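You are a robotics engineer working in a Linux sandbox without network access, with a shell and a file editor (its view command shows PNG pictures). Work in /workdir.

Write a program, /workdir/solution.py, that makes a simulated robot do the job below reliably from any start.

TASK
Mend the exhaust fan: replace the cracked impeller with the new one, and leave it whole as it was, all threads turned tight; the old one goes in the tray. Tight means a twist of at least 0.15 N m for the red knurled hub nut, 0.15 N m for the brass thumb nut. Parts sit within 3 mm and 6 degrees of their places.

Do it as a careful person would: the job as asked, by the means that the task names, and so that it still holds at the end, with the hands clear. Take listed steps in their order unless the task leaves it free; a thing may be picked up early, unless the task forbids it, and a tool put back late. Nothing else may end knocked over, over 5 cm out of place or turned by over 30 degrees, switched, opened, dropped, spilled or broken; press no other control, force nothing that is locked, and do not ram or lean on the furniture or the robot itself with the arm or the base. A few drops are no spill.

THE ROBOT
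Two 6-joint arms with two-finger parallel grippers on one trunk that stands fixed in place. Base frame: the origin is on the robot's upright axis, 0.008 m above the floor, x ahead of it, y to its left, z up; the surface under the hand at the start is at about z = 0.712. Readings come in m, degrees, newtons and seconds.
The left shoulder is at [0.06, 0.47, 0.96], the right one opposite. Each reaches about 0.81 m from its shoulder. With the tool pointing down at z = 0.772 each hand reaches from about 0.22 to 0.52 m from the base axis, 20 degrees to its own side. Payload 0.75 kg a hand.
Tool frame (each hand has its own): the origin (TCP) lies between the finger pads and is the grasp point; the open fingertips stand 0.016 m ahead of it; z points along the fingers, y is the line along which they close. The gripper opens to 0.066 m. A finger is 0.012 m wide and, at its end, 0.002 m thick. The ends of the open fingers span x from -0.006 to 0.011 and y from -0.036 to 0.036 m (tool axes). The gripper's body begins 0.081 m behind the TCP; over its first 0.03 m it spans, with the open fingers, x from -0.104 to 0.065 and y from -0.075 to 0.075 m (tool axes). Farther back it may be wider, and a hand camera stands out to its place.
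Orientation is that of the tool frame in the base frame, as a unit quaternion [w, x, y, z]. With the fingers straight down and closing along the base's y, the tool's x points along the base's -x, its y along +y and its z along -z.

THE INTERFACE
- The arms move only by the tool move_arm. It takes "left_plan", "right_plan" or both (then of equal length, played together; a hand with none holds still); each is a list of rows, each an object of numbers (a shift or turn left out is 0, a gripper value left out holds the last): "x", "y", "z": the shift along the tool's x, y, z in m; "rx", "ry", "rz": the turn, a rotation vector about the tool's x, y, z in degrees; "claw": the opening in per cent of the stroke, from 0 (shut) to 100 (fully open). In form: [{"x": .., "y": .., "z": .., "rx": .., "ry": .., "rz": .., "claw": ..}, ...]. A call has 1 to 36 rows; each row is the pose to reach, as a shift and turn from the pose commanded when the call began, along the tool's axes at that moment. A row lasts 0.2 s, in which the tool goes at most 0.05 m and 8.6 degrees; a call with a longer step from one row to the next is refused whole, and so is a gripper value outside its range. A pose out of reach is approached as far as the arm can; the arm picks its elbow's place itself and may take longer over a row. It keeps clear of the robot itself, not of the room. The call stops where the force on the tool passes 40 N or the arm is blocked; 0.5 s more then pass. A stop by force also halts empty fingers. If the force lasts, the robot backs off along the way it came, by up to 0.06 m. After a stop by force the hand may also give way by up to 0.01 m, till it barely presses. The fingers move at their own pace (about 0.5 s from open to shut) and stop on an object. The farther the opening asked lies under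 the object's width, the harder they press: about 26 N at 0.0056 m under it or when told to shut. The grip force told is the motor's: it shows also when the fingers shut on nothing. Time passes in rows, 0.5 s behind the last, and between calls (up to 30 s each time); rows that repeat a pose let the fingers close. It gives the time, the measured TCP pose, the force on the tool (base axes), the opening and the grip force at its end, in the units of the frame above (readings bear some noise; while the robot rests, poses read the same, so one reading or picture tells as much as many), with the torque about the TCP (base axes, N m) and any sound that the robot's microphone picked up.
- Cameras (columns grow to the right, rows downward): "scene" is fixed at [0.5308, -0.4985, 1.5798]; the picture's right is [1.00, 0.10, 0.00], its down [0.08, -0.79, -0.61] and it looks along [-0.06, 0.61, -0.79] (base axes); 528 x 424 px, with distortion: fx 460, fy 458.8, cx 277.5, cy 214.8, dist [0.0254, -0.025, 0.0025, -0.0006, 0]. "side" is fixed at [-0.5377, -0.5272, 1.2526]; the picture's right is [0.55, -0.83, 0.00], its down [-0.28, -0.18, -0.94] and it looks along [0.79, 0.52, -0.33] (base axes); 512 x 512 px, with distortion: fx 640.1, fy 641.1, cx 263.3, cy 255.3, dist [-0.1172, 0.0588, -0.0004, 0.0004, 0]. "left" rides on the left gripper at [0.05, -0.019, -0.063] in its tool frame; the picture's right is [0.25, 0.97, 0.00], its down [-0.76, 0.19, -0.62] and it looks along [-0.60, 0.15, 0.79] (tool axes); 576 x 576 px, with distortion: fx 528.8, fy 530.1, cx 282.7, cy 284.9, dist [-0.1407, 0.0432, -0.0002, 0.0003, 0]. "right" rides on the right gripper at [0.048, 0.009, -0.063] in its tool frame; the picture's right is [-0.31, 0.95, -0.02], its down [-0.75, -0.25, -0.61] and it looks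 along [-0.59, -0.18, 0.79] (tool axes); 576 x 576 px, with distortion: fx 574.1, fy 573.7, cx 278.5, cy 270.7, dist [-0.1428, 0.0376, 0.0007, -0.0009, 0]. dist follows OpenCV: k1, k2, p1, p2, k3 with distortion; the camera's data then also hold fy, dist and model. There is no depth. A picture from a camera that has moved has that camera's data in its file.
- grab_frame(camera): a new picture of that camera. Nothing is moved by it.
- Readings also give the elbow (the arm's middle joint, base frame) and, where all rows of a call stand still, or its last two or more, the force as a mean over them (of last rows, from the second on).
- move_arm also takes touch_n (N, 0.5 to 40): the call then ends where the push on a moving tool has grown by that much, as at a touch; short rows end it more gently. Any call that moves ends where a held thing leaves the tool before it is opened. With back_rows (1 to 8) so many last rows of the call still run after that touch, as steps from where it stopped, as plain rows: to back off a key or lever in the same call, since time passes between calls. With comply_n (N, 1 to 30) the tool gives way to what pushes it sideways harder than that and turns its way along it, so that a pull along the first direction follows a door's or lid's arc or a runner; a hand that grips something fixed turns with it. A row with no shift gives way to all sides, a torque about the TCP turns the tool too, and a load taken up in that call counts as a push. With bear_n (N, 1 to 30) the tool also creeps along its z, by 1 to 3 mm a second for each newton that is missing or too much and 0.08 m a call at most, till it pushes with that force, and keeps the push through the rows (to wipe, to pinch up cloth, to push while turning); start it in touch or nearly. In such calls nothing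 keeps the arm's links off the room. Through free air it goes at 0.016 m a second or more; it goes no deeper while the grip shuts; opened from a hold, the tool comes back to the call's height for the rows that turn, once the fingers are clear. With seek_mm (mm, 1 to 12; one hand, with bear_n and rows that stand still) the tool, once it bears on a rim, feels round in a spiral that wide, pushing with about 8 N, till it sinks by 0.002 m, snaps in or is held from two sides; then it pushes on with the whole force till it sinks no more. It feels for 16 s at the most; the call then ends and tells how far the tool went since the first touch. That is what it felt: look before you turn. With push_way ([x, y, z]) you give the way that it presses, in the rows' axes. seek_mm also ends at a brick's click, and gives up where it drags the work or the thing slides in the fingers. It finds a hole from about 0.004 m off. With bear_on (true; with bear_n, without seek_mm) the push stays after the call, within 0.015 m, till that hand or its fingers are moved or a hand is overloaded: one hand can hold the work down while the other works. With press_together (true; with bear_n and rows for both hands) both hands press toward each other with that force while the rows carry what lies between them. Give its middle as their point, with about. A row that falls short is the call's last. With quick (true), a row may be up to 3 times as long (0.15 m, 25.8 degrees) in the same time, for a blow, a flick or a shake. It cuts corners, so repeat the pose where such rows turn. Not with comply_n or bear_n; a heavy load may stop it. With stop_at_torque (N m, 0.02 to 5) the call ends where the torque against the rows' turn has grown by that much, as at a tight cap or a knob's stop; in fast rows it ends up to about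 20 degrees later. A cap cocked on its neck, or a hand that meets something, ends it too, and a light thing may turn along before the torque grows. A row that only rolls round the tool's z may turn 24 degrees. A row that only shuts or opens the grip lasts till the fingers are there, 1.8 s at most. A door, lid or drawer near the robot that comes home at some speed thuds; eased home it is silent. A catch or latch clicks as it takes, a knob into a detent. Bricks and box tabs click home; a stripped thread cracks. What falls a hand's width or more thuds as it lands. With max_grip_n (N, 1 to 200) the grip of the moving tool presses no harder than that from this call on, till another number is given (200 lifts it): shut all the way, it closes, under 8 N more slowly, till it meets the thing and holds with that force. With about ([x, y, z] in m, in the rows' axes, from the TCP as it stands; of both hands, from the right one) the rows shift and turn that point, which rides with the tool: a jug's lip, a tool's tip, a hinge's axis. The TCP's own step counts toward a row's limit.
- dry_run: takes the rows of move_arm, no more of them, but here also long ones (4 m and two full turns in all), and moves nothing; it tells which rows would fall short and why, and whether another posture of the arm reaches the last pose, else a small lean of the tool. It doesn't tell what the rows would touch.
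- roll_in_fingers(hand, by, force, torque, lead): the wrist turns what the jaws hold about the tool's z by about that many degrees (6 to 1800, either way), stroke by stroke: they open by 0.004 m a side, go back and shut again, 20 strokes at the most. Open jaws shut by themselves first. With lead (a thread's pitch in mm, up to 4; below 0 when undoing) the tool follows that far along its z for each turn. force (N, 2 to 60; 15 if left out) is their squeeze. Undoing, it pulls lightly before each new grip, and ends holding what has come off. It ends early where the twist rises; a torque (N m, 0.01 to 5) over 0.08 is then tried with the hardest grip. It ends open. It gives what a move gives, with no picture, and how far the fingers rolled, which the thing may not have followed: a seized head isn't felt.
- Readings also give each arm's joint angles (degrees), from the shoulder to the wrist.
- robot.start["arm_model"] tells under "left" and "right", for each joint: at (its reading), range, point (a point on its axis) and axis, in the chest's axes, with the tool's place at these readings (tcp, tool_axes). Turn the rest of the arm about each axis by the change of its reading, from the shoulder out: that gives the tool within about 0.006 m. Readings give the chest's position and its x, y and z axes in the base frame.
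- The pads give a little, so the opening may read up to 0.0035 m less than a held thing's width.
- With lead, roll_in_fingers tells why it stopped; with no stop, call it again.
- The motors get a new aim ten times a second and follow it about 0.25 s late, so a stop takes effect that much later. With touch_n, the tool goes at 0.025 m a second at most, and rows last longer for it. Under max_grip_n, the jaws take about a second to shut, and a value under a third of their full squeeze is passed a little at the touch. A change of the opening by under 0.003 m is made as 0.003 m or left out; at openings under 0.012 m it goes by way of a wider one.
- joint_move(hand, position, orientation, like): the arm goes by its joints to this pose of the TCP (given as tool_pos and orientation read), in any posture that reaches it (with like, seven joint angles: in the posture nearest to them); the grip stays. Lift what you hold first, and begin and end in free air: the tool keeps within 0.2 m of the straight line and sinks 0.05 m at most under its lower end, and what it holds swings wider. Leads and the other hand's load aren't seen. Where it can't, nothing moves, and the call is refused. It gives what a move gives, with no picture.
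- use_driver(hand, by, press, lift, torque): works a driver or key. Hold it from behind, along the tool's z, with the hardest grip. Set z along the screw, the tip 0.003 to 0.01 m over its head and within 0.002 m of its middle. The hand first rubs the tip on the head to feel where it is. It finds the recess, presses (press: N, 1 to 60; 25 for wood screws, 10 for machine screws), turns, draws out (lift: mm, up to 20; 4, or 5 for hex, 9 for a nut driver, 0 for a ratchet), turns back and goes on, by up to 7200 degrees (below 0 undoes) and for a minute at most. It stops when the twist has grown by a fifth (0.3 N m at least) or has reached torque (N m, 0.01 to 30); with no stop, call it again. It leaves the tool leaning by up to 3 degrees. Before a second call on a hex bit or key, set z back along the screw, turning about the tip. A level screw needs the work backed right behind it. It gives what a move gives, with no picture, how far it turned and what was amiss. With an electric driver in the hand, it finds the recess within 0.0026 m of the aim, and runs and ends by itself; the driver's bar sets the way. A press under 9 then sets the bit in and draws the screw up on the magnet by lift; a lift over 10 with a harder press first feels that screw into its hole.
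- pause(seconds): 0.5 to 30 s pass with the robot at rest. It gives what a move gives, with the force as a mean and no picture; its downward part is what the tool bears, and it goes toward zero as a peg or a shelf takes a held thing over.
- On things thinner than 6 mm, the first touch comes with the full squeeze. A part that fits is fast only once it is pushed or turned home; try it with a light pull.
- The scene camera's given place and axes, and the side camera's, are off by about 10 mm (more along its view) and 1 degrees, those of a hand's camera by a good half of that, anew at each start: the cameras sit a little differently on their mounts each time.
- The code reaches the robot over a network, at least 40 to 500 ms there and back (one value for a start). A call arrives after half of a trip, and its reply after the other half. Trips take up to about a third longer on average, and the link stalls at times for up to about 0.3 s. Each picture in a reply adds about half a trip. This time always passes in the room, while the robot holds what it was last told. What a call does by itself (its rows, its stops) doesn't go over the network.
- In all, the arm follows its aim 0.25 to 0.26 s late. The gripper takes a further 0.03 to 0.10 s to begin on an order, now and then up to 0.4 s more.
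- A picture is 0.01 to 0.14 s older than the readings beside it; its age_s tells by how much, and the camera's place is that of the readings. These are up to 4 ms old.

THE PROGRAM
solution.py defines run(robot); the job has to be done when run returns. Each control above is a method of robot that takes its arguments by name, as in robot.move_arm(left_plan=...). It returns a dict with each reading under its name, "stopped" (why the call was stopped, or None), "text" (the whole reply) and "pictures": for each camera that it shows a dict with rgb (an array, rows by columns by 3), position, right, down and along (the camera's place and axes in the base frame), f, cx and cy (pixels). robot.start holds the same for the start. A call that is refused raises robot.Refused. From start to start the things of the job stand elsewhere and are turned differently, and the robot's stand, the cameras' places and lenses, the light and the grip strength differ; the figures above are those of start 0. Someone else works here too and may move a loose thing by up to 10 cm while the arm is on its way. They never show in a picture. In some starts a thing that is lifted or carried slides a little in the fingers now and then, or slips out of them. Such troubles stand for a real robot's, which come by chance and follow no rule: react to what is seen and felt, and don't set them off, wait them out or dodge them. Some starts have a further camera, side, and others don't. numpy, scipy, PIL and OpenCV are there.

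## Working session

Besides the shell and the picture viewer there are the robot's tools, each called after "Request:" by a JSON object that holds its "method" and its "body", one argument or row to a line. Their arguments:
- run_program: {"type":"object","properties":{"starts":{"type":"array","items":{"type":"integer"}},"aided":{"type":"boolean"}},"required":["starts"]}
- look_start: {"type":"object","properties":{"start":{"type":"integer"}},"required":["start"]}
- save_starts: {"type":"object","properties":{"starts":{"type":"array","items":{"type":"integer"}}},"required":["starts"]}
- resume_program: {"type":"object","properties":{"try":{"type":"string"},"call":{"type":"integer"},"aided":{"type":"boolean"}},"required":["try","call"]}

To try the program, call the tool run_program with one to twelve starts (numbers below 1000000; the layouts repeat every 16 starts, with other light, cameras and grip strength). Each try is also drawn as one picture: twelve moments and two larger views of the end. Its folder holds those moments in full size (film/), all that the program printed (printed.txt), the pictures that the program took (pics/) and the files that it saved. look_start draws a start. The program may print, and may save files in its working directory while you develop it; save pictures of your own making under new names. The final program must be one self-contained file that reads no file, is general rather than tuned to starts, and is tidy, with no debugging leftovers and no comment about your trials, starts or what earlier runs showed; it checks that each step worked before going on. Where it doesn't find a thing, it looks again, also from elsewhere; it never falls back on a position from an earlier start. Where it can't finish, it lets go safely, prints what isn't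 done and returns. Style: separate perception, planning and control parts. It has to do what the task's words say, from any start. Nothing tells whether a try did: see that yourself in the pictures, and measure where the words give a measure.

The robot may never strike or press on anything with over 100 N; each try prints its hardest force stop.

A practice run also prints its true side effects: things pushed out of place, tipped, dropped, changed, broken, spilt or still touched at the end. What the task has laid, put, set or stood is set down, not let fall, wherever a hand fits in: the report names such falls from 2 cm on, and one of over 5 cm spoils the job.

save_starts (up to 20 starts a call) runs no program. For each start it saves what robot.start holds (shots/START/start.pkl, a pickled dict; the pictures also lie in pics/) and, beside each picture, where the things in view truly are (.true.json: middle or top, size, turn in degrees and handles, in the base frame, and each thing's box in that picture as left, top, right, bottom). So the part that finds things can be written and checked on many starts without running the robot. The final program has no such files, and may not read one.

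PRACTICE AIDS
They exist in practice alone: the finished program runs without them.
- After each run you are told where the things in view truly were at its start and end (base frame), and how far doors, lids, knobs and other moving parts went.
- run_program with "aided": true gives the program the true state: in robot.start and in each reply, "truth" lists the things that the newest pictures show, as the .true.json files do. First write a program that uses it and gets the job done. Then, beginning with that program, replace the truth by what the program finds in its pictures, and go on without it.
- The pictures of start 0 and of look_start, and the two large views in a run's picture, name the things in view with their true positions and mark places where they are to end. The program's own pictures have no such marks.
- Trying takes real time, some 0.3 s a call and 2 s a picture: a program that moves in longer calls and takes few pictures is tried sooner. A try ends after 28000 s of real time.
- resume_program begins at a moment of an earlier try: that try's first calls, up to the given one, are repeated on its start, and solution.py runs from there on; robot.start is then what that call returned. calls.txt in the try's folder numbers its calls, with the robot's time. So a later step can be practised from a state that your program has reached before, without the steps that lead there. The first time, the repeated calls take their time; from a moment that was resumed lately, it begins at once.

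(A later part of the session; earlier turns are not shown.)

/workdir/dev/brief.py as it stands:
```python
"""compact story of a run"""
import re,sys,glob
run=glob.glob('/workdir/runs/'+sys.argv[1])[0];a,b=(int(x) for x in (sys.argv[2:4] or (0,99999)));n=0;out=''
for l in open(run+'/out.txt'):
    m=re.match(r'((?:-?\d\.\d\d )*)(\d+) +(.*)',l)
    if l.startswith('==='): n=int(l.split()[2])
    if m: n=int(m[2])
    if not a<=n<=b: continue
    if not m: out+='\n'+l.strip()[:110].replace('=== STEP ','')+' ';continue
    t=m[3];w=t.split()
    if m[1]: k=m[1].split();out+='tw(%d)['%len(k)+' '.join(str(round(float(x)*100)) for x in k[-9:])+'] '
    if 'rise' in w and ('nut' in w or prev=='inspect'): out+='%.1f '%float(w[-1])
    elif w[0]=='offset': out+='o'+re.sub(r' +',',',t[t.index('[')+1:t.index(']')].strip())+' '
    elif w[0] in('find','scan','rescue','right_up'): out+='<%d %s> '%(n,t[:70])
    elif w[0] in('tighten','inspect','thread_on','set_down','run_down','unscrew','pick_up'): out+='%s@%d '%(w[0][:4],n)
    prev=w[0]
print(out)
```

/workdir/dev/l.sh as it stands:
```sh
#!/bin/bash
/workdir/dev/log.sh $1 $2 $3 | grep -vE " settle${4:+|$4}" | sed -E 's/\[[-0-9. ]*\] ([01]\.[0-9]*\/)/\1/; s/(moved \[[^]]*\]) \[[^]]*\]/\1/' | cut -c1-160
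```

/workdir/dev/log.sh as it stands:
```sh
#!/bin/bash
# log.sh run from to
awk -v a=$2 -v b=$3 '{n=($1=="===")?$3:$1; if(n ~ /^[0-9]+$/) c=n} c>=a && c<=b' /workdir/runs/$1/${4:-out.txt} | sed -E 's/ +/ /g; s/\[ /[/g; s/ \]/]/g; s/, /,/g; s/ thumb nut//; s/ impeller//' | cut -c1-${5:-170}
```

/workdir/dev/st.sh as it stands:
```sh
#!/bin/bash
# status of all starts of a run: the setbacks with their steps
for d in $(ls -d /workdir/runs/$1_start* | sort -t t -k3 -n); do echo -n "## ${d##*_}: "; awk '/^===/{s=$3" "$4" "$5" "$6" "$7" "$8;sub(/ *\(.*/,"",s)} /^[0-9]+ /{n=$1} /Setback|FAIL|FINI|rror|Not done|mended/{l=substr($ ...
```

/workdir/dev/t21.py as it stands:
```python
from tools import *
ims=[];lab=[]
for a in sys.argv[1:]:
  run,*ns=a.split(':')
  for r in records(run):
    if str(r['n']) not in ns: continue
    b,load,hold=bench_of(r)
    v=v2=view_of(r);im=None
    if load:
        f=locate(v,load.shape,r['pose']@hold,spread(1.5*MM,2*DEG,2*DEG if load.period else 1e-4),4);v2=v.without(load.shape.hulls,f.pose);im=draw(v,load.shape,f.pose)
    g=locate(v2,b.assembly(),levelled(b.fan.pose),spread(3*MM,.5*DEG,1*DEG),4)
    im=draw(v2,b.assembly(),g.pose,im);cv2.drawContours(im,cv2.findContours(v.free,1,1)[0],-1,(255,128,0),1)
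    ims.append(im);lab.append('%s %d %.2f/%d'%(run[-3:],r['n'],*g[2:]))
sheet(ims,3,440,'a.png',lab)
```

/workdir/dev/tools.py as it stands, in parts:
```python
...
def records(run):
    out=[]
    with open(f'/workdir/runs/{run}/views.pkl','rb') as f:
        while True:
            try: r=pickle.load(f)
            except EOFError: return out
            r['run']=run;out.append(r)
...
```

Request:
{"method": "run_program", "body": {
  "starts": [16,18,19,20,22,23,24,26,27,28,30,31],
  "aided": true
}}

```text
start 16: the program ran to its end; ended at 1901 s after 1020 calls; force stops 0; side effects: fan guard is still touched; picture: runs/026_start16/film.png
truly, at the start (base frame, m): new impeller middle [0.441, 0.078, 0.727], turned 40.0 degrees; brass collar middle [0.526, 0.205, 0.778], turned -118.0 degrees; wire guard middle [0.526, 0.205, 0.798], turned -73.0 degrees; red knurled hub nut middle [0.526, 0.205, 0.793], turned -118.0 degrees; brass thumb nut middle [0.497, 0.299, 0.785], turned -118.0 degrees; brass thumb nut middle [0.556, 0.11, 0.785], turned -118.0 degrees; cracked impeller middle [0.525, 0.202, 0.759], turned -118.0 degrees; fan scrap top [0.387, -0.118, 0.716], turned -81.0 degrees; tray middle [0.387, -0.118, 0.722], turned -81.0 degrees; green exhaust fan middle [0.526, 0.205, 0.753], turned -118.0 degrees; batten holder middle [0.579, -0.122, 0.733], turned -103.0 degrees; batten holder middle [0.562, -0.188, 0.733], turned -103.0 degrees; see-through carrier bag middle [0.59, -0.179, 0.77]; screw box middle [0.555, -0.259, 0.731], turned -97.0 degrees; wide yellow tape roll middle [0.636, -0.066, 0.742], turned -103.0 degrees; ceiling rose middle [0.654, -0.183, 0.766], turned -102.0 degrees
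truly, at the end (base frame, m): new impeller middle [0.489, 0.23, 0.759], turned 25.0 degrees; brass collar middle [0.486, 0.229, 0.778], turned -115.0 degrees; wire guard middle [0.486, 0.234, 0.844], turned -74.0 degrees; red knurled hub nut middle [0.486, 0.229, 0.793], turned -153.0 degrees; brass thumb nut middle [0.485, 0.374, 0.721], turned 115.0 degrees; brass thumb nut middle [0.54, 0.351, 0.721], turned 142.0 degrees; cracked impeller middle [0.385, -0.121, 0.731], turned -133.0 degrees; fan scrap top [0.387, -0.118, 0.716], turned -81.0 degrees; green exhaust fan middle [0.486, 0.229, 0.753], turned -116.0 degrees; wide yellow tape roll middle [0.636, -0.066, 0.742], turned -103.0 degrees; lead's lamp holder middle [0.511, -0.362, 0.729], turned 114.0 degrees; lamp holder push bar middle [0.511, -0.365, 0.729], slid to -0.003 (shut -0.003, open 0.003); holder box middle [0.555, -0.504, 0.746], turned -103.0 degrees; batten holder middle [0.579, -0.122, 0.733], turned -103.0 degrees; fan plate box middle [0.551, -0.628, 0.769], turned -52.0 degrees; tray middle [0.387, -0.118, 0.722], turned -81.0 degrees
truly, parts that move: lamp holder push bar slides from -3 (shut) to 3 (open) mm: -3 at the start, -3 to -3 on the way, -3 at the end

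start 18: the program ran to its end; ended at 1436 s after 730 calls; force stops 0; side effects: fan frame was pushed out of place; picture: runs/026_start18/film.png
truly, at the start (base frame, m): new impeller middle [0.456, 0.018, 0.74], turned 78.0 degrees; brass collar middle [0.518, 0.178, 0.789], turned -106.0 degrees; wire guard middle [0.518, 0.178, 0.808], turned -61.0 degrees; red knurled hub nut middle [0.518, 0.178, 0.803], turned -106.0 degrees; brass thumb nut middle [0.471, 0.261, 0.795], turned -106.0 degrees; brass thumb nut middle [0.564, 0.096, 0.795], turned -106.0 degrees; cracked impeller middle [0.517, 0.175, 0.77], turned -106.0 degrees; fan scrap top [0.426, -0.207, 0.73], turned -99.0 degrees; green exhaust fan middle [0.518, 0.178, 0.765], turned -106.0 degrees; tray middle [0.426, -0.207, 0.736], turned -99.0 degrees; exhaust fan leaflet middle [0.819, 0.222, 0.859], turned -90.0 degrees
truly, at the end (base frame, m): new impeller middle [0.44, 0.222, 0.77], turned 108.0 degrees; brass collar middle [0.441, 0.219, 0.789], turned -103.0 degrees; wire guard middle [0.445, 0.22, 0.815], turned -63.0 degrees; red knurled hub nut middle [0.44, 0.22, 0.803], turned -88.0 degrees; brass thumb nut middle [0.444, 0.35, 0.734], turned 129.0 degrees; brass thumb nut middle [0.503, 0.34, 0.734], turned 65.0 degrees; cracked impeller middle [0.426, -0.208, 0.744], turned -128.0 degrees; fan scrap top [0.426, -0.207, 0.73], turned -99.0 degrees; green exhaust fan middle [0.44, 0.22, 0.765], turned -107.0 degrees; tray middle [0.426, -0.207, 0.736], turned -99.0 degrees; lead's lamp holder middle [0.61, -0.453, 0.743], turned 119.0 degrees; lamp holder push bar middle [0.611, -0.456, 0.742], slid to -0.003 (shut -0.003, open 0.003); screw box middle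 [0.607, -0.313, 0.744], turned -90.0 degrees; holder box middle [0.637, -0.556, 0.758], turned -95.0 degrees; batten holder middle [0.605, -0.242, 0.746], turned -95.0 degrees
truly, parts that move: lamp holder push bar slides from -3 (shut) to 3 (open) mm: -3 at the start, -3 to -3 on the way, -3 at the end

start 19: the program ran to its end; ended at 1511 s after 794 calls; force stops 0; side effects: none; picture: runs/026_start19/film.png
truly, at the start (base frame, m): new impeller middle [0.344, 0.008, 0.732], turned -30.0 degrees; brass collar middle [0.454, 0.201, 0.782], turned -100.0 degrees; wire guard middle [0.454, 0.201, 0.801], turned -55.0 degrees; red knurled hub nut middle [0.454, 0.201, 0.796], turned -100.0 degrees; brass thumb nut middle [0.398, 0.28, 0.788], turned -100.0 degrees; brass thumb nut middle [0.51, 0.122, 0.788], turned -100.0 degrees; cracked impeller middle [0.454, 0.198, 0.763], turned -100.0 degrees; fan scrap top [0.34, -0.151, 0.721], turned -89.0 degrees; green exhaust fan middle [0.454, 0.201, 0.757], turned -100.0 degrees; tray middle [0.34, -0.151, 0.727], turned -89.0 degrees; see-through carrier bag middle [0.545, -0.22, 0.775]; batten holder middle [0.533, -0.163, 0.738], turned -101.0 degrees; wide yellow tape roll middle [0.589, -0.104, 0.746], turned -101.0 degrees; batten holder middle [0.518, -0.23, 0.738], turned -101.0 degrees
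truly, at the end (base frame, m): new impeller middle [0.442, 0.209, 0.763], turned -25.0 degrees; brass collar middle [0.439, 0.211, 0.782], turned -101.0 degrees; wire guard middle [0.439, 0.211, 0.801], turned -52.0 degrees; red knurled hub nut middle [0.439, 0.211, 0.796], turned 7.0 degrees; brass thumb nut middle [0.378, 0.286, 0.788], turned 163.0 degrees; brass thumb nut middle [0.499, 0.135, 0.788], turned -75.0 degrees; cracked impeller middle [0.337, -0.148, 0.736], turned -137.0 degrees; fan scrap top [0.34, -0.151, 0.721], turned -89.0 degrees; lead's lamp holder middle [0.486, -0.443, 0.734], turned 125.0 degrees; lamp holder push bar middle [0.487, -0.446, 0.734], slid to -0.003 (shut -0.003, open 0.003); holder box middle [0.522, -0.545, 0.751], turned -99.0 degrees; screw box middle [0.513, -0.302, 0.734], turned -95.0 degrees; green exhaust fan middle [0.439, 0.211, 0.757], turned -97.0 degrees; batten holder middle [0.518, -0.23, 0.738], turned -101.0 degrees; fan plate box middle [0.519, -0.67, 0.774], turned -52.0 degrees; see-through carrier bag middle [0.545, -0.22, 0.775]
truly, parts that move: lamp holder push bar slides from -3 (shut) to 3 (open) mm: -3 at the start, -3 to -3 on the way, -3 at the end

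start 20: the program ran to its end; ended at 1740 s after 832 calls; force stops 0; side effects: none; picture: runs/026_start20/film.png
truly, at the start (base frame, m): new impeller middle [0.418, 0.062, 0.727], turned -139.0 degrees; brass collar middle [0.486, 0.243, 0.778], turned -108.0 degrees; wire guard middle [0.486, 0.243, 0.797], turned -63.0 degrees; red knurled hub nut middle [0.486, 0.243, 0.793], turned -108.0 degrees; brass thumb nut middle [0.442, 0.33, 0.785], turned -108.0 degrees; brass thumb nut middle [0.53, 0.155, 0.785], turned -108.0 degrees; cracked impeller middle [0.485, 0.24, 0.759], turned -108.0 degrees; fan scrap top [0.405, -0.164, 0.717], turned -96.0 degrees; tray middle [0.405, -0.164, 0.723], turned -96.0 degrees; green exhaust fan middle [0.486, 0.243, 0.753], turned -108.0 degrees; batten holder middle [0.583, -0.117, 0.735], turned -98.0 degrees; see-through carrier bag middle [0.599, -0.173, 0.771]; batten holder middle [0.571, -0.185, 0.735], turned -98.0 degrees; wide yellow tape roll middle [0.637, -0.056, 0.743], turned -98.0 degrees; screw box middle [0.569, -0.256, 0.73], turned -93.0 degrees; ceiling rose middle [0.662, -0.173, 0.766], turned -98.0 degrees
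truly, at the end (base frame, m): new impeller middle [0.47, 0.242, 0.759], turned -109.0 degrees; brass collar middle [0.471, 0.245, 0.778], turned -100.0 degrees; wire guard middle [0.472, 0.245, 0.797], turned -62.0 degrees; red knurled hub nut middle [0.471, 0.245, 0.793], turned -120.0 degrees; brass thumb nut middle [0.425, 0.332, 0.785], turned -34.0 degrees; brass thumb nut middle [0.517, 0.158, 0.785], turned 144.0 degrees; cracked impeller middle [0.404, -0.163, 0.732], turned -139.0 degrees; fan scrap top [0.405, -0.164, 0.717], turned -96.0 degrees; green exhaust fan middle [0.471, 0.245, 0.753], turned -107.0 degrees; lead's lamp holder middle [0.568, -0.395, 0.73], turned 111.0 degrees; lamp holder push bar middle [0.569, -0.398, 0.729], slid to -0.003 (shut -0.003, open 0.003); holder box middle [0.588, -0.501, 0.747], turned -98.0 degrees; screw box middle [0.569, -0.256, 0.73], turned -93.0 degrees; tray middle [0.405, -0.164, 0.723], turned -96.0 degrees; fan plate box middle [0.593, -0.624, 0.769], turned -48.0 degrees; white cable coil middle [0.59, -0.628, 0.734], turned -98.0 degrees
truly, parts that move: lamp holder push bar slides from -3 (shut) to 3 (open) mm: -3 at the start, -3 to -3 on the way, -3 at the end

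start 22: the program ran to its end; ended at 1538 s after 824 calls; force stops 0; side effects: none; picture: runs/026_start22/film.png
truly, at the start (base frame, m): new impeller middle [0.318, -0.097, 0.74], turned -44.0 degrees; wire guard middle [0.36, 0.306, 0.809], turned -42.0 degrees; red knurled hub nut middle [0.36, 0.306, 0.805], turned -87.0 degrees; brass thumb nut middle [0.287, 0.372, 0.797], turned -87.0 degrees; brass thumb nut middle [0.432, 0.24, 0.797], turned -87.0 degrees; cracked impeller middle [0.36, 0.303, 0.771], turned -87.0 degrees; fan scrap top [0.327, 0.107, 0.729], turned -78.0 degrees; tray middle [0.327, 0.107, 0.734], turned -78.0 degrees; green exhaust fan middle [0.36, 0.306, 0.765], turned -87.0 degrees; batten holder middle [0.513, -0.011, 0.747], turned -88.0 degrees; exhaust fan leaflet middle [0.651, 0.479, 0.858], turned -82.0 degrees; see-through carrier bag middle [0.539, -0.063, 0.783]; wide yellow tape roll middle [0.554, 0.059, 0.758], turned -88.0 degrees; batten holder middle [0.514, -0.08, 0.747], turned -88.0 degrees; screw box middle [0.525, -0.151, 0.743], turned -83.0 degrees; ceiling rose middle [0.601, -0.051, 0.779], turned -88.0 degrees
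truly, at the end (base frame, m): new impeller middle [0.359, 0.308, 0.771], turned -15.0 degrees; wire guard middle [0.356, 0.309, 0.809], turned -42.0 degrees; red knurled hub nut middle [0.355, 0.309, 0.805], turned -69.0 degrees; brass thumb nut middle [0.282, 0.374, 0.797], turned 160.0 degrees; brass thumb nut middle [0.428, 0.244, 0.797], turned -30.0 degrees; cracked impeller middle [0.323, 0.107, 0.743], turned -118.0 degrees; fan scrap top [0.327, 0.107, 0.729], turned -78.0 degrees; green exhaust fan middle [0.355, 0.309, 0.765], turned -87.0 degrees; lead's lamp holder middle [0.519, -0.296, 0.742], turned 152.0 degrees; holder box middle [0.588, -0.387, 0.759], turned -88.0 degrees; fan plate box middle [0.616, -0.508, 0.781], turned -38.0 degrees; exhaust fan leaflet middle [0.656, 0.478, 0.858], turned -81.0 degrees; white cable coil middle [0.614, -0.512, 0.746], turned -88.0 degrees; tray middle [0.327, 0.107, 0.734], turned -78.0 degrees; white carrier bag middle [0.703, -0.444, 0.79]; screw box middle [0.525, -0.151, 0.743], turned -83.0 degrees
truly, parts that move: lamp holder push bar slides from -3 (shut) to 3 (open) mm: -3 at the start, -3 to -3 on the way, -3 at the end

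start 23: the program ran to its end; ended at 859 s after 424 calls; force stops 0; side effects: fan old is still touched; picture: runs/026_start23/film.png
truly, at the start (base frame, m): new impeller middle [0.298, -0.027, 0.724], turned 65.0 degrees; brass collar middle [0.36, 0.172, 0.773], turned -83.0 degrees; wire guard middle [0.36, 0.172, 0.792], turned -38.0 degrees; red knurled hub nut middle [0.36, 0.172, 0.787], turned -83.0 degrees; brass thumb nut middle [0.285, 0.23, 0.779], turned -83.0 degrees; brass thumb nut middle [0.434, 0.114, 0.779], turned -83.0 degrees; cracked impeller middle [0.36, 0.169, 0.754], turned -83.0 degrees; fan scrap top [0.234, -0.183, 0.715], turned -117.0 degrees; wide yellow tape roll middle [0.494, -0.097, 0.739], turned -97.0 degrees; see-through carrier bag middle [0.459, -0.215, 0.769]; batten holder middle [0.442, -0.159, 0.731], turned -97.0 degrees; tray middle [0.234, -0.183, 0.721], turned -117.0 degrees; green exhaust fan middle [0.36, 0.172, 0.749], turned -83.0 degrees; ceiling rose middle [0.522, -0.213, 0.765], turned -97.0 degrees; batten holder middle [0.432, -0.227, 0.731], turned -97.0 degrees; ceiling rose middle [0.548, -0.146, 0.727], turned -97.0 degrees
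truly, at the end (base frame, m): new impeller middle [0.35, 0.182, 0.754], turned 132.0 degrees; brass collar middle [0.329, 0.318, 0.715], turned -68.0 degrees; wire guard middle [0.47, 0.473, 0.733], turned -60.0 degrees; red knurled hub nut middle [0.488, 0.207, 0.72], turned -140.0 degrees; brass thumb nut middle [0.393, 0.308, 0.718], turned 86.0 degrees; brass thumb nut middle [0.464, 0.3, 0.718], turned 76.0 degrees; cracked impeller middle [0.232, -0.183, 0.748], turned -119.0 degrees; fan scrap top [0.234, -0.183, 0.715], turned -117.0 degrees; tray middle [0.234, -0.183, 0.721], turned -117.0 degrees; batten holder middle [0.432, -0.227, 0.731], turned -97.0 degrees; batten holder middle [0.442, -0.159, 0.731], turned -97.0 degrees; see-through carrier bag middle [0.459, -0.215, 0.769]; screw box middle [0.431, -0.299, 0.727], turned -92.0 degrees; wide yellow tape roll middle [0.494, -0.097, 0.739], turned -97.0 degrees; ceiling rose middle [0.522, -0.213, 0.765], turned -97.0 degrees; junction box middle [0.529, -0.217, 0.73], turned -117.0 degrees

start 24: the program ran to its end; ended at 1425 s after 834 calls; force stops 0; side effects: none; picture: runs/026_start24/film.png
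truly, at the start (base frame, m): new impeller middle [0.361, -0.174, 0.738], turned 69.0 degrees; brass collar middle [0.419, 0.17, 0.787], turned -72.0 degrees; wire guard middle [0.419, 0.17, 0.805], turned -27.0 degrees; red knurled hub nut middle [0.419, 0.17, 0.8], turned -72.0 degrees; brass thumb nut middle [0.337, 0.213, 0.793], turned -72.0 degrees; brass thumb nut middle [0.502, 0.128, 0.793], turned -72.0 degrees; cracked impeller middle [0.42, 0.168, 0.768], turned -72.0 degrees; fan scrap top [0.378, -0.039, 0.728], turned -89.0 degrees; green exhaust fan middle [0.419, 0.17, 0.763], turned -72.0 degrees; tray middle [0.378, -0.039, 0.734], turned -89.0 degrees; batten holder middle [0.56, -0.142, 0.747], turned -90.0 degrees; see-through carrier bag middle [0.584, -0.195, 0.783]; batten holder middle [0.558, -0.211, 0.747], turned -90.0 degrees; exhaust fan leaflet middle [0.784, 0.357, 0.857], turned -88.0 degrees; wide yellow tape roll middle [0.604, -0.074, 0.753], turned -90.0 degrees
truly, at the end (base frame, m): new impeller middle [0.411, 0.175, 0.768], turned 144.0 degrees; brass collar middle [0.414, 0.173, 0.787], turned -69.0 degrees; wire guard middle [0.414, 0.173, 0.805], turned -27.0 degrees; red knurled hub nut middle [0.414, 0.173, 0.8], turned -149.0 degrees; brass thumb nut middle [0.331, 0.215, 0.793], turned 41.0 degrees; brass thumb nut middle [0.497, 0.131, 0.793], turned 128.0 degrees; cracked impeller middle [0.373, -0.041, 0.742], turned -112.0 degrees; fan scrap top [0.378, -0.039, 0.728], turned -89.0 degrees; lead's lamp holder middle [0.575, -0.412, 0.742], turned 123.0 degrees; lamp holder push bar middle [0.576, -0.415, 0.741], slid to -0.003 (shut -0.003, open 0.003); green exhaust fan middle [0.414, 0.173, 0.763],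 turned -72.0 degrees; screw box middle [0.566, -0.282, 0.741], turned -85.0 degrees; holder box middle [0.62, -0.521, 0.757], turned -90.0 degrees; batten holder middle [0.558, -0.211, 0.747], turned -90.0 degrees; see-through carrier bag middle [0.584, -0.195, 0.783]
truly, parts that move: lamp holder push bar slides from -3 (shut) to 3 (open) mm: -3 at the start, -3 to -3 on the way, -3 at the end

start 26: the program ran to its end; ended at 1405 s after 794 calls; force stops 0; side effects: none; picture: runs/026_start26/film.png
truly, at the start (base frame, m): new impeller middle [0.277, -0.03, 0.745], turned -116.0 degrees; brass collar middle [0.389, 0.168, 0.796], turned -98.0 degrees; wire guard middle [0.389, 0.168, 0.815], turned -53.0 degrees; red knurled hub nut middle [0.389, 0.168, 0.81], turned -98.0 degrees; brass thumb nut middle [0.329, 0.246, 0.802], turned -98.0 degrees; brass thumb nut middle [0.449, 0.089, 0.802], turned -98.0 degrees; cracked impeller middle [0.389, 0.165, 0.776], turned -98.0 degrees; fan scrap top [0.264, -0.193, 0.734], turned -97.0 degrees; green exhaust fan middle [0.389, 0.168, 0.77], turned -98.0 degrees; see-through carrier bag middle [0.469, -0.227, 0.788]; wide yellow tape roll middle [0.512, -0.113, 0.76], turned -102.0 degrees; batten holder middle [0.456, -0.17, 0.75], turned -101.0 degrees; tray middle [0.264, -0.193, 0.739], turned -97.0 degrees; batten holder middle [0.44, -0.238, 0.75], turned -101.0 degrees; ceiling rose middle [0.532, -0.23, 0.786], turned -101.0 degrees; ceiling rose middle [0.562, -0.166, 0.746], turned -101.0 degrees
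truly, at the end (base frame, m): new impeller middle [0.378, 0.178, 0.776], turned -98.0 degrees; brass collar middle [0.379, 0.18, 0.796], turned -114.0 degrees; wire guard middle [0.379, 0.18, 0.815], turned -52.0 degrees; red knurled hub nut middle [0.379, 0.181, 0.81], turned 77.0 degrees; brass thumb nut middle [0.318, 0.259, 0.802], turned 82.0 degrees; brass thumb nut middle [0.439, 0.103, 0.802], turned -96.0 degrees; cracked impeller middle [0.262, -0.195, 0.748], turned -130.0 degrees; fan scrap top [0.264, -0.193, 0.734], turned -97.0 degrees; lead's lamp holder middle [0.466, -0.412, 0.747], turned 92.0 degrees; lamp holder push bar middle [0.465, -0.415, 0.746], slid to -0.003 (shut -0.003, open 0.003); holder box middle [0.441, -0.554, 0.761], turned -101.0 degrees; screw box middle [0.434, -0.309, 0.747], turned -96.0 degrees; green lead middle [0.585, -0.43, 0.784]; drill bit box middle [0.556, -0.419, 0.754], turned -101.0 degrees; see-through carrier bag middle [0.469, -0.227, 0.788]; fan plate box middle [0.439, -0.676, 0.786], turned -49.0 degrees
truly, parts that move: lamp holder push bar slides from -3 (shut) to 3 (open) mm: -3 at the start, -3 to -3 on the way, -3 at the end

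start 27: the program ran to its end; ended at 1884 s after 1014 calls; force stops 0; side effects: fan guard is still touched; picture: runs/026_start27/film.png
truly, at the start (base frame, m): new impeller middle [0.341, 0.049, 0.728], turned 114.0 degrees; brass collar middle [0.397, 0.227, 0.778], turned -92.0 degrees; wire guard middle [0.397, 0.227, 0.797], turned -47.0 degrees; red knurled hub nut middle [0.397, 0.227, 0.792], turned -92.0 degrees; brass thumb nut middle [0.331, 0.298, 0.784], turned -92.0 degrees; brass thumb nut middle [0.463, 0.156, 0.784], turned -92.0 degrees; cracked impeller middle [0.397, 0.224, 0.758], turned -92.0 degrees; fan scrap top [0.354, -0.128, 0.717], turned -108.0 degrees; tray middle [0.354, -0.128, 0.723], turned -108.0 degrees; green exhaust fan middle [0.397, 0.227, 0.753], turned -92.0 degrees; wide yellow tape roll middle [0.589, -0.038, 0.744], turned -90.0 degrees; batten holder middle [0.545, -0.106, 0.735], turned -90.0 degrees; see-through carrier bag middle [0.569, -0.159, 0.771]; batten holder middle [0.543, -0.175, 0.735], turned -90.0 degrees; ceiling rose middle [0.632, -0.15, 0.767], turned -90.0 degrees; ceiling rose middle [0.649, -0.08, 0.729], turned -90.0 degrees
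truly, at the end (base frame, m): new impeller middle [0.388, 0.231, 0.758], turned 119.0 degrees; brass collar middle [0.389, 0.228, 0.778], turned -108.0 degrees; wire guard middle [0.391, 0.227, 0.813], turned -51.0 degrees; red knurled hub nut middle [0.389, 0.228, 0.792], turned -72.0 degrees; brass thumb nut middle [0.442, 0.365, 0.721], turned 175.0 degrees; brass thumb nut middle [0.375, 0.363, 0.721], turned 96.0 degrees; cracked impeller middle [0.353, -0.13, 0.731], turned -125.0 degrees; fan scrap top [0.354, -0.128, 0.717], turned -108.0 degrees; green exhaust fan middle [0.389, 0.228, 0.753], turned -92.0 degrees; wide yellow tape roll middle [0.589, -0.038, 0.744], turned -90.0 degrees; exhaust fan leaflet middle [0.737, 0.333, 0.846], turned -106.0 degrees; tray middle [0.354, -0.128, 0.723], turned -108.0 degrees; lead's lamp holder middle [0.568, -0.386, 0.73], turned 133.0 degrees; lamp holder push bar middle [0.57, -0.388, 0.73], slid to -0.003 (shut -0.003, open 0.003); batten holder middle [0.545, -0.106, 0.735], turned -90.0 degrees; holder box middle [0.605, -0.485, 0.749], turned -90.0 degrees
truly, parts that move: lamp holder push bar slides from -3 (shut) to 3 (open) mm: -3 at the start, -3 to -3 on the way, -3 at the end

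start 28: the program ran to its end; ended at 1518 s after 607 calls; force stops 0; side effects: fan guard is still touched; picture: runs/026_start28/film.png
truly, at the start (base frame, m): new impeller middle [0.35, 0.071, 0.727], turned 52.0 degrees; brass collar middle [0.389, 0.25, 0.776], turned -82.0 degrees; wire guard middle [0.389, 0.25, 0.795], turned -37.0 degrees; red knurled hub nut middle [0.389, 0.25, 0.79], turned -82.0 degrees; brass thumb nut middle [0.312, 0.308, 0.782], turned -82.0 degrees; brass thumb nut middle [0.466, 0.192, 0.782], turned -82.0 degrees; cracked impeller middle [0.389, 0.247, 0.757], turned -82.0 degrees; fan scrap top [0.377, -0.1, 0.716], turned -104.0 degrees; tray middle [0.377, -0.1, 0.722], turned -104.0 degrees; green exhaust fan middle [0.389, 0.25, 0.751], turned -82.0 degrees; batten holder middle [0.549, -0.048, 0.733], turned -88.0 degrees; see-through carrier bag middle [0.575, -0.1, 0.771]; wide yellow tape roll middle [0.59, 0.021, 0.743], turned -88.0 degrees; batten holder middle [0.55, -0.117, 0.733], turned -88.0 degrees; screw box middle [0.561, -0.188, 0.731], turned -83.0 degrees; ceiling rose middle [0.637, -0.088, 0.766], turned -88.0 degrees
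truly, at the end (base frame, m): new impeller middle [0.38, 0.26, 0.757], turned 61.0 degrees; brass collar middle [0.379, 0.257, 0.776], turned -85.0 degrees; wire guard middle [0.293, 0.258, 0.907], turned -40.0 degrees; red knurled hub nut middle [0.379, 0.257, 0.791], turned -157.0 degrees; brass thumb nut middle [0.427, 0.392, 0.72], turned 89.0 degrees; brass thumb nut middle [0.518, 0.301, 0.72], turned 79.0 degrees; cracked impeller middle [0.376, -0.105, 0.73], turned -112.0 degrees; fan scrap top [0.377, -0.1, 0.716], turned -104.0 degrees; green exhaust fan middle [0.379, 0.257, 0.751], turned -82.0 degrees; lead's lamp holder middle [0.54, -0.334, 0.729], turned 138.0 degrees; lamp holder push bar middle [0.542, -0.337, 0.729], slid to -0.003 (shut -0.003, open 0.003); holder box middle [0.625, -0.424, 0.744], turned -88.0 degrees; tray middle [0.377, -0.1, 0.722], turned -104.0 degrees; fan plate box middle [0.65, -0.549, 0.768], turned -41.0 degrees; wide yellow tape roll middle [0.59, 0.021, 0.743], turned -88.0 degrees; screw box middle [0.561, -0.188, 0.731], turned -83.0 degrees
truly, parts that move: lamp holder push bar slides from -3 (shut) to 3 (open) mm: -3 at the start, -3 to -3 on the way, -3 at the end

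start 30: the program ran to its end; ended at 1437 s after 809 calls; force stops 0; side effects: fan frame was pushed out of place; fan guard is still touched; picture: runs/026_start30/film.png
truly, at the start (base frame, m): new impeller middle [0.457, -0.009, 0.734], turned -110.0 degrees; brass collar middle [0.5, 0.154, 0.783], turned -119.0 degrees; wire guard middle [0.5, 0.154, 0.801], turned -74.0 degrees; red knurled hub nut middle [0.5, 0.154, 0.797], turned -119.0 degrees; brass thumb nut middle [0.474, 0.244, 0.789], turned -119.0 degrees; brass thumb nut middle [0.527, 0.063, 0.789], turned -119.0 degrees; cracked impeller middle [0.499, 0.151, 0.764], turned -119.0 degrees; fan scrap top [0.336, -0.172, 0.723], turned -104.0 degrees; tray middle [0.336, -0.172, 0.729], turned -104.0 degrees; batten holder middle [0.552, -0.201, 0.742], turned -102.0 degrees; see-through carrier bag middle [0.564, -0.258, 0.778]; green exhaust fan middle [0.5, 0.154, 0.758], turned -119.0 degrees; wide yellow tape roll middle [0.609, -0.145, 0.749], turned -103.0 degrees; batten holder middle [0.535, -0.268, 0.742], turned -102.0 degrees; ceiling rose middle [0.627, -0.263, 0.772], turned -102.0 degrees; screw box middle [0.528, -0.339, 0.737], turned -97.0 degrees
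truly, at the end (base frame, m): new impeller middle [0.453, 0.187, 0.764], turned -121.0 degrees; brass collar middle [0.454, 0.189, 0.783], turned -104.0 degrees; wire guard middle [0.353, 0.181, 0.917], turned -43.0 degrees; red knurled hub nut middle [0.454, 0.189, 0.797], turned 53.0 degrees; brass thumb nut middle [0.436, 0.339, 0.728], turned 139.0 degrees; brass thumb nut middle [0.485, 0.316, 0.728], turned 92.0 degrees; cracked impeller middle [0.336, -0.175, 0.738], turned -113.0 degrees; fan scrap top [0.336, -0.172, 0.723], turned -104.0 degrees; green exhaust fan middle [0.454, 0.189, 0.758], turned -119.0 degrees; lead's lamp holder middle [0.476, -0.477, 0.737], turned 108.0 degrees; lamp holder push bar middle [0.477, -0.48, 0.736], slid to -0.003 (shut -0.003, open 0.003); screw box middle [0.528, -0.339, 0.737], turned -97.0 degrees; holder box middle [0.529, -0.584, 0.754], turned -102.0 degrees; batten holder middle [0.535, -0.268, 0.742], turned -102.0 degrees; tray middle [0.336, -0.172, 0.729], turned -104.0 degrees; see-through carrier bag middle [0.564, -0.258, 0.778]
truly, parts that move: lamp holder push bar slides from -3 (shut) to 3 (open) mm: -3 at the start, -3 to -3 on the way, -3 at the end

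start 31: the program ran to its end; ended at 1615 s after 679 calls; force stops 0; side effects: none; picture: runs/026_start31/film.png
truly, at the start (base frame, m): new impeller middle [0.278, -0.241, 0.738], turned -153.0 degrees; brass collar middle [0.438, 0.153, 0.789], turned -91.0 degrees; wire guard middle [0.438, 0.153, 0.808], turned -46.0 degrees; red knurled hub nut middle [0.438, 0.153, 0.803], turned -91.0 degrees; brass thumb nut middle [0.37, 0.223, 0.795], turned -91.0 degrees; brass thumb nut middle [0.506, 0.084, 0.795], turned -91.0 degrees; cracked impeller middle [0.438, 0.15, 0.769], turned -91.0 degrees; fan scrap top [0.382, -0.05, 0.728], turned -81.0 degrees; green exhaust fan middle [0.438, 0.153, 0.764], turned -91.0 degrees; tray middle [0.382, -0.05, 0.733], turned -81.0 degrees; batten holder middle [0.513, -0.216, 0.745], turned -102.0 degrees; see-through carrier bag middle [0.525, -0.272, 0.781]; wide yellow tape roll middle [0.569, -0.158, 0.754], turned -102.0 degrees; batten holder middle [0.497, -0.283, 0.745], turned -102.0 degrees
truly, at the end (base frame, m): new impeller middle [0.423, 0.162, 0.769], turned -94.0 degrees; brass collar middle [0.423, 0.165, 0.789], turned -96.0 degrees; wire guard middle [0.429, 0.167, 0.815], turned -48.0 degrees; red knurled hub nut middle [0.423, 0.165, 0.803], turned -122.0 degrees; brass thumb nut middle [0.427, 0.296, 0.732], turned 165.0 degrees; brass thumb nut middle [0.497, 0.295, 0.732], turned 168.0 degrees; cracked impeller middle [0.382, -0.053, 0.742], turned -125.0 degrees; fan scrap top [0.382, -0.05, 0.728], turned -81.0 degrees; green exhaust fan middle [0.423, 0.165, 0.764], turned -92.0 degrees; tray middle [0.382, -0.05, 0.733], turned -81.0 degrees; lead's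 lamp holder middle [0.46, -0.453, 0.741], turned 140.0 degrees; lamp holder push bar middle [0.462, -0.456, 0.74], slid to -0.003 (shut -0.003, open 0.003); screw box middle [0.491, -0.354, 0.741], turned -97.0 degrees; holder box middle [0.496, -0.599, 0.759], turned -102.0 degrees; batten holder middle [0.497, -0.283, 0.745], turned -102.0 degrees; see-through carrier bag middle [0.525, -0.272, 0.781]
truly, parts that move: lamp holder push bar slides from -3 (shut) to 3 (open) mm: -3 at the start, -3 to -3 on the way, -3 at the end
```

```bash
cd /workdir; dev/st.sh 026; for s in 16 18 19 20 22 24 26 27 28 30 31; do echo -n "$s: "; python dev/brief.py 026_start$s | grep -A0 "fit the guard" | head -1 | cut -c1-330; done
```

```text
## start16: 
  [548 fit the guard] @651 the guard does not go on its pin.+++ @1020 the fan is not where it was. @1020 FAILED fit the guard
## start18: 
  [169 take off the far thumb] @246 stopped in row 10 (left hand): the held thing left the tool; the commanded pose is now @262 the fan is not where it was.+++++ @724 FAILED fit the guard
## start19: 
  [793 take the hands away] @791 FINISHED
## start20: 
  [831 take the hands away] @829 FINISHED
## start22: 
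  [354 fit the new impeller] @372 the fan is not where it was.
  [451 fit the hub nut] @455 the hub nut is not where it was.
  [823 take the hands away] @822 FINISHED
## start23: 
  [377 lay the cracked impeller in] @406 the hand does not get there.++++ @422 FAILED lay the cracked impeller in the tray
## start24: 
  [833 take the hands away] @832 FINISHED
## start26: 
  [425 fit the hub nut] @429 the hub nut is not where it was.
  [793 take the hands away] @791 FINISHED
## start27: 
  [547 fit the guard] @641 the guard does not go on its pin.++++ @1014 FAILED fit the guard
## start28: 
  [513 fit the guard] @535 the fan is not where it was.++++ @592 FAILED fit the guard
## start30: 
  [529 fit the guard] @629 the guard does not go on its pin.+ @773 the fan is not where it was.++ @794 FAILED fit the guard
## start31: 
  [516 fit the guard] @607 the fan is not where it was.++++ @664 FAILED fit the guard
16: 548 fit the guard (1347s) pick@548 thre@557 o1.6,36.3 o0.9,24.2 o1.2,14.7 o1.2,22.7 o1.6,14.9 o1.4,24.3 o1.5,14.6 o2.6,23.4 o1.7,14.8 o0.2,24.1 o0.5,15. o1.9,23.3 o2.3,14.6 o1.1,25.4 o0.3,14.8 o0.7,24.9 o1.4,14.9 o1.3,26.4 o2.6,15. o0.5,25.4 o0.3,14.8 
18: 635 fit the guard (1419s) pick@635 thre@644 o2.5,35.9 o0.3,23.6 o1.2,9.4 insp@656 6.0 
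19: 555 fit the guard (1358s) pick@555 thre@565 o1.9,35.7 o1.2,22.8 o0.9,10.9 insp@581 0.0 
20: 565 fit the guard (1452s) pick@565 thre@573 o3.7,33.8 o2.1,23.3 o0.2,10.2 insp@588 0.1 
22: 555 fit the guard (1349s) pick@555 thre@563 o1.7,35.6 o1.3,23.6 o0.8,11. insp@576 -0.2 
24: 567 fit the guard (1272s) pick@567 thre@575 o2.9,32.2 o0.4,24.2 o0.,10.2 insp@587 0.3 
26: 538 fit the guard (1254s) pick@538 thre@547 o2.1,35.5 o0.5,25.4 o0.4,8.8 insp@560 -0.2 
27: 547 fit the guard (1347s) pick@547 thre@556 o2.5,34. o1.2,23.8 o0.9,14.3 o1.1,23.6 o0.5,14.3 o1.1,23. o1.4,14.5 o1.8,23. o1.3,14.5 o1.,23.6 o0.3,14.6 o1.8,23.2 o2.,14.6 o0.2,24. o1.6,14.5 o2.1,23.1 o1.4,14.4 o0.9,24.7 o2.2,14.5 o1.1,23.4 o0.6,14.6 
28: 513 fit the guard (1448s) pick@513 thre@522 o3.,35.8 o1.1,23.7 o0.7,10. insp@533 1.2 
30: 529 fit the guard (1259s) pick@529 thre@538 o0.2,35.7 o0.7,24.8 o1.1,14. o0.9,21.8 o0.2,14. o1.4,21.7 o1.2,13.9 o0.4,22.9 o0.9,14. o1.7,21.5 o1.7,13.9 o0.5,24.1 o1.5,14.1 o2.7,23.8 o1.5,14. o1.7,23.1 o2.1,14. o1.2,23. o2.,14. o0.8,23.5 o1.3,14. 
31: 516 fit the guard (1403s) pick@516 thre@525 o1.9,34.2 o1.,23.5 o1.3,14.3 o0.3,24.2 o0.3,14.2 o1.2,22.9 o1.6,14.3 o0.6,24.4 o1.3,14.3 o1.4,23.5 o1.7,13.9 o0.8,24. o1.7,14.3 o1.4,23.6 o0.7,14.2 o1.3,23.9 o1.8,14.2 o0.7,25.7 o1.,10.9 insp@605 5.6 
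```

```bash
cd /workdir && dev/l.sh 026_start27 556 585 "press|moved"; echo; dev/l.sh 026_start28 522 545 "press|moved"; echo; dev/l.sh 026_start18 644 660 "press"; cd dev; python - <<'E'
from tools import *
for run,a,b in(('026_start27',557,575),('026_start28',522,536),('026_start18',645,660)): print([r['n'] for r in records(run) if a<=r['n']<=b])
E
```

```text
556 thread_on l guard
558 held [0.3 0.6 0.2] 0.81/155 w29.2 F[0. 0. -1.4] T[387,230,805] y-47 t1
558 see fan [1.1 -1.2 0.1] 0.66/102 T[389,228,713] y-92 t0
558 offset [2.5 34.] travel 15.2
560 held [0. -0. -0.] 0.78/149 w29.2 F[1.5 -1.6 -1.3] T[388,229,795] y-47 t0
560 see fan [0.6 0.4 0.1] 0.61/108 T[389,228,713] y-92 t0
560 offset [1.2 23.8] travel 15.2
564 held [-0.3 0. 0.2] 0.77/148 w29.4 F[0.1 0.1 7.7] T[390,228,786] y-52 t0
564 see fan [0.3 -0.1 -0.2] 0.66/91 T[389,228,713] y-92 t0
564 offset [0.9 14.3] travel 15.2
567 held [-0. -0. -0.] 0.78/149 w29.4 F[0.7 -0.6 -1.] T[388,229,796] y-52 t0
567 see fan [-0.5 -0.1 0.1] 0.69/102 T[389,228,713] y-92 t0
567 offset [1.1 23.6] travel 15.2
571 held [-0.5 -0.1 0.3] 0.79/151 w29.4 F[-2.4 2.6 8.3] T[389,228,786] y-52 t0
571 see fan [0.5 -0.2 -0.1] 0.69/103 T[389,228,713] y-92 t0
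571 offset [0.5 14.3] travel 15.2
574 held [0. -0. 0.] 0.78/149 w29.4 F[1. -1.1 -0.5] T[388,229,795] y-52 t0
574 see fan [-0.3 0.6 -0.1] 0.67/100 T[389,228,713] y-92 t0
574 offset [1.1 23.] travel 15.2
579 held [-0.1 0.1 0.] 0.81/155 w29.4 F[-0.9 1.1 9.1] T[390,227,786] y-52 t1
579 see fan [-0.2 -0.4 -0.1] 0.60/80 T[389,228,713] y-92 t0
579 offset [1.4 14.5] travel 15.2
582 held [-0. 0. 0.] 0.79/151 w29.4 F[-1.1 0.5 -1.4] T[387,228,795] y-52 t0
582 see fan [0.2 -0. 0.2] 0.62/95 T[389,228,713] y-92 t0
582 offset [1.8 23.] travel 15.2

522 thread_on l guard
524 held [-0.2 0.1 0.1] 0.81/138 w29.0 F[-0.9 1. -1.1] T[377,258,805] y-37 t1
524 see fan [1.4 -1.8 0.2] 0.78/102 T[379,257,712] y-82 t0
524 offset [3. 35.8] travel 15.0
526 held [-0. 0. 0.] 0.82/141 w29.0 F[0.4 -0.2 -0.6] T[380,256,795] y-38 t0
526 see fan [-1.3 1.1 -0.1] 0.82/86 T[379,257,712] y-82 t0
526 offset [1.1 23.7] travel 15.0
530 held [-1.1 0.3 -0.8] 0.72/121 w29.0 F[2.1 -1.2 -2.3] T[380,257,778] y-38 t2
530 see fan [0.6 -0.6 0.1] 0.81/74 T[379,257,712] y-82 t0
530 offset [0.7 10.] travel 15.0
530 lower l [379.5 259.9 827.8]
531 let_go l
533 inspect l guard
535 see guard [-7.3 -0.8 -3.2] 0.36/78 T[377,259,802] y-38 t8 rise 1.24
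Setback: the fan is not where it was.
538 find l fan
Setback: the fan is not where it was.

644 thread_on l guard
646 held [0.3 -0.8 0.5] 0.74/107 w28.6 F[3. -3. -0.7] T[441,217,819] y-62 t0
646 see fan [0.9 -1.3 -0.4] 0.85/81 T[440,220,726] y-107 t0
646 offset [2.5 35.9] travel 14.9
648 held [-0.1 -0.1 0.] 0.73/106 w28.6 F[2.8 -2. -0.9] T[440,219,806] y-63 t0
648 see fan [0.2 -0.1 -0.] 0.85/77 T[440,220,726] y-107 t0
648 offset [0.3 23.6] travel 14.9
652 moved [0.9 -0.1 0.9] F [4.5 -2.1 -0.3]
653 held [-0.4 0.6 -1.3] 0.60/87 w28.6 F[4.5 -2.1 -0.3] T[441,220,790] y-63 t2
653 see fan [-0.3 0.1 0.] 0.72/65 T[440,220,726] y-107 t0
653 offset [1.2 9.4] travel 14.9
653 lower l [439.6 219.5 839.5]
654 moved [3.3 -1.8 10.] F [-2.7 0.8 8.6]
654 let_go l
656 inspect l guard
658 see guard [1.4 2.1 -0.] 0.54/115 T[445,220,777] y-63 t8 rise 5.99
Setback: the fan is not where it was.
[558, 560, 564, 567, 571, 574]
[524, 526, 530, 535]
[646, 648, 653, 658]
```

```bash
cd /workdir/dev && ./log.sh 026_start27 556 567 | grep -E "held|see" | cut -c1-60; ./log.sh 026_start28 522 531 | grep -E "held|see" | cut -c1-60; python t21.py 026_start27:558:560:567 026_start28:526:530:535
```

```text
558 held [0.3 0.6 0.2] [-0.1 0. 0.] 0.81/155 w29.2 F[0. 0. -
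558 see fan [1.1 -1.2 0.1] [-0.1 -0. 0.1] 0.66/102 T[389,228
560 held [0. -0. -0.] [-0. 0. 0.] 0.78/149 w29.2 F[1.5 -1.6 
560 see fan [0.6 0.4 0.1] [0.2 -0.3 -4.6] 0.61/108 T[389,228
564 held [-0.3 0. 0.2] [-0. 0.4 -0.1] 0.77/148 w29.4 F[0.1 0
564 see fan [0.3 -0.1 -0.2] [-0.1 -0.3 -0.2] 0.66/91 T[389,2
567 held [-0. -0. -0.] [-0. 0.1 0.] 0.78/149 w29.4 F[0.7 -0.
567 see fan [-0.5 -0.1 0.1] [0. -0.2 0.1] 0.69/102 T[389,228
524 held [-0.2 0.1 0.1] [0.1 -0.1 0.1] 0.81/138 w29.0 F[-0.9
524 see fan [1.4 -1.8 0.2] [-0.2 -0. -0.5] 0.78/102 T[379,25
526 held [-0. 0. 0.] [0. 0. -0.] 0.82/141 w29.0 F[0.4 -0.2 -
526 see fan [-1.3 1.1 -0.1] [-0.1 -0.2 -0.3] 0.82/86 T[379,2
530 held [-1.1 0.3 -0.8] [0.9 2.1 0.3] 0.72/121 w29.0 F[2.1 
530 see fan [0.6 -0.6 0.1] [-0.4 -0.3 0.1] 0.81/74 T[379,257
```

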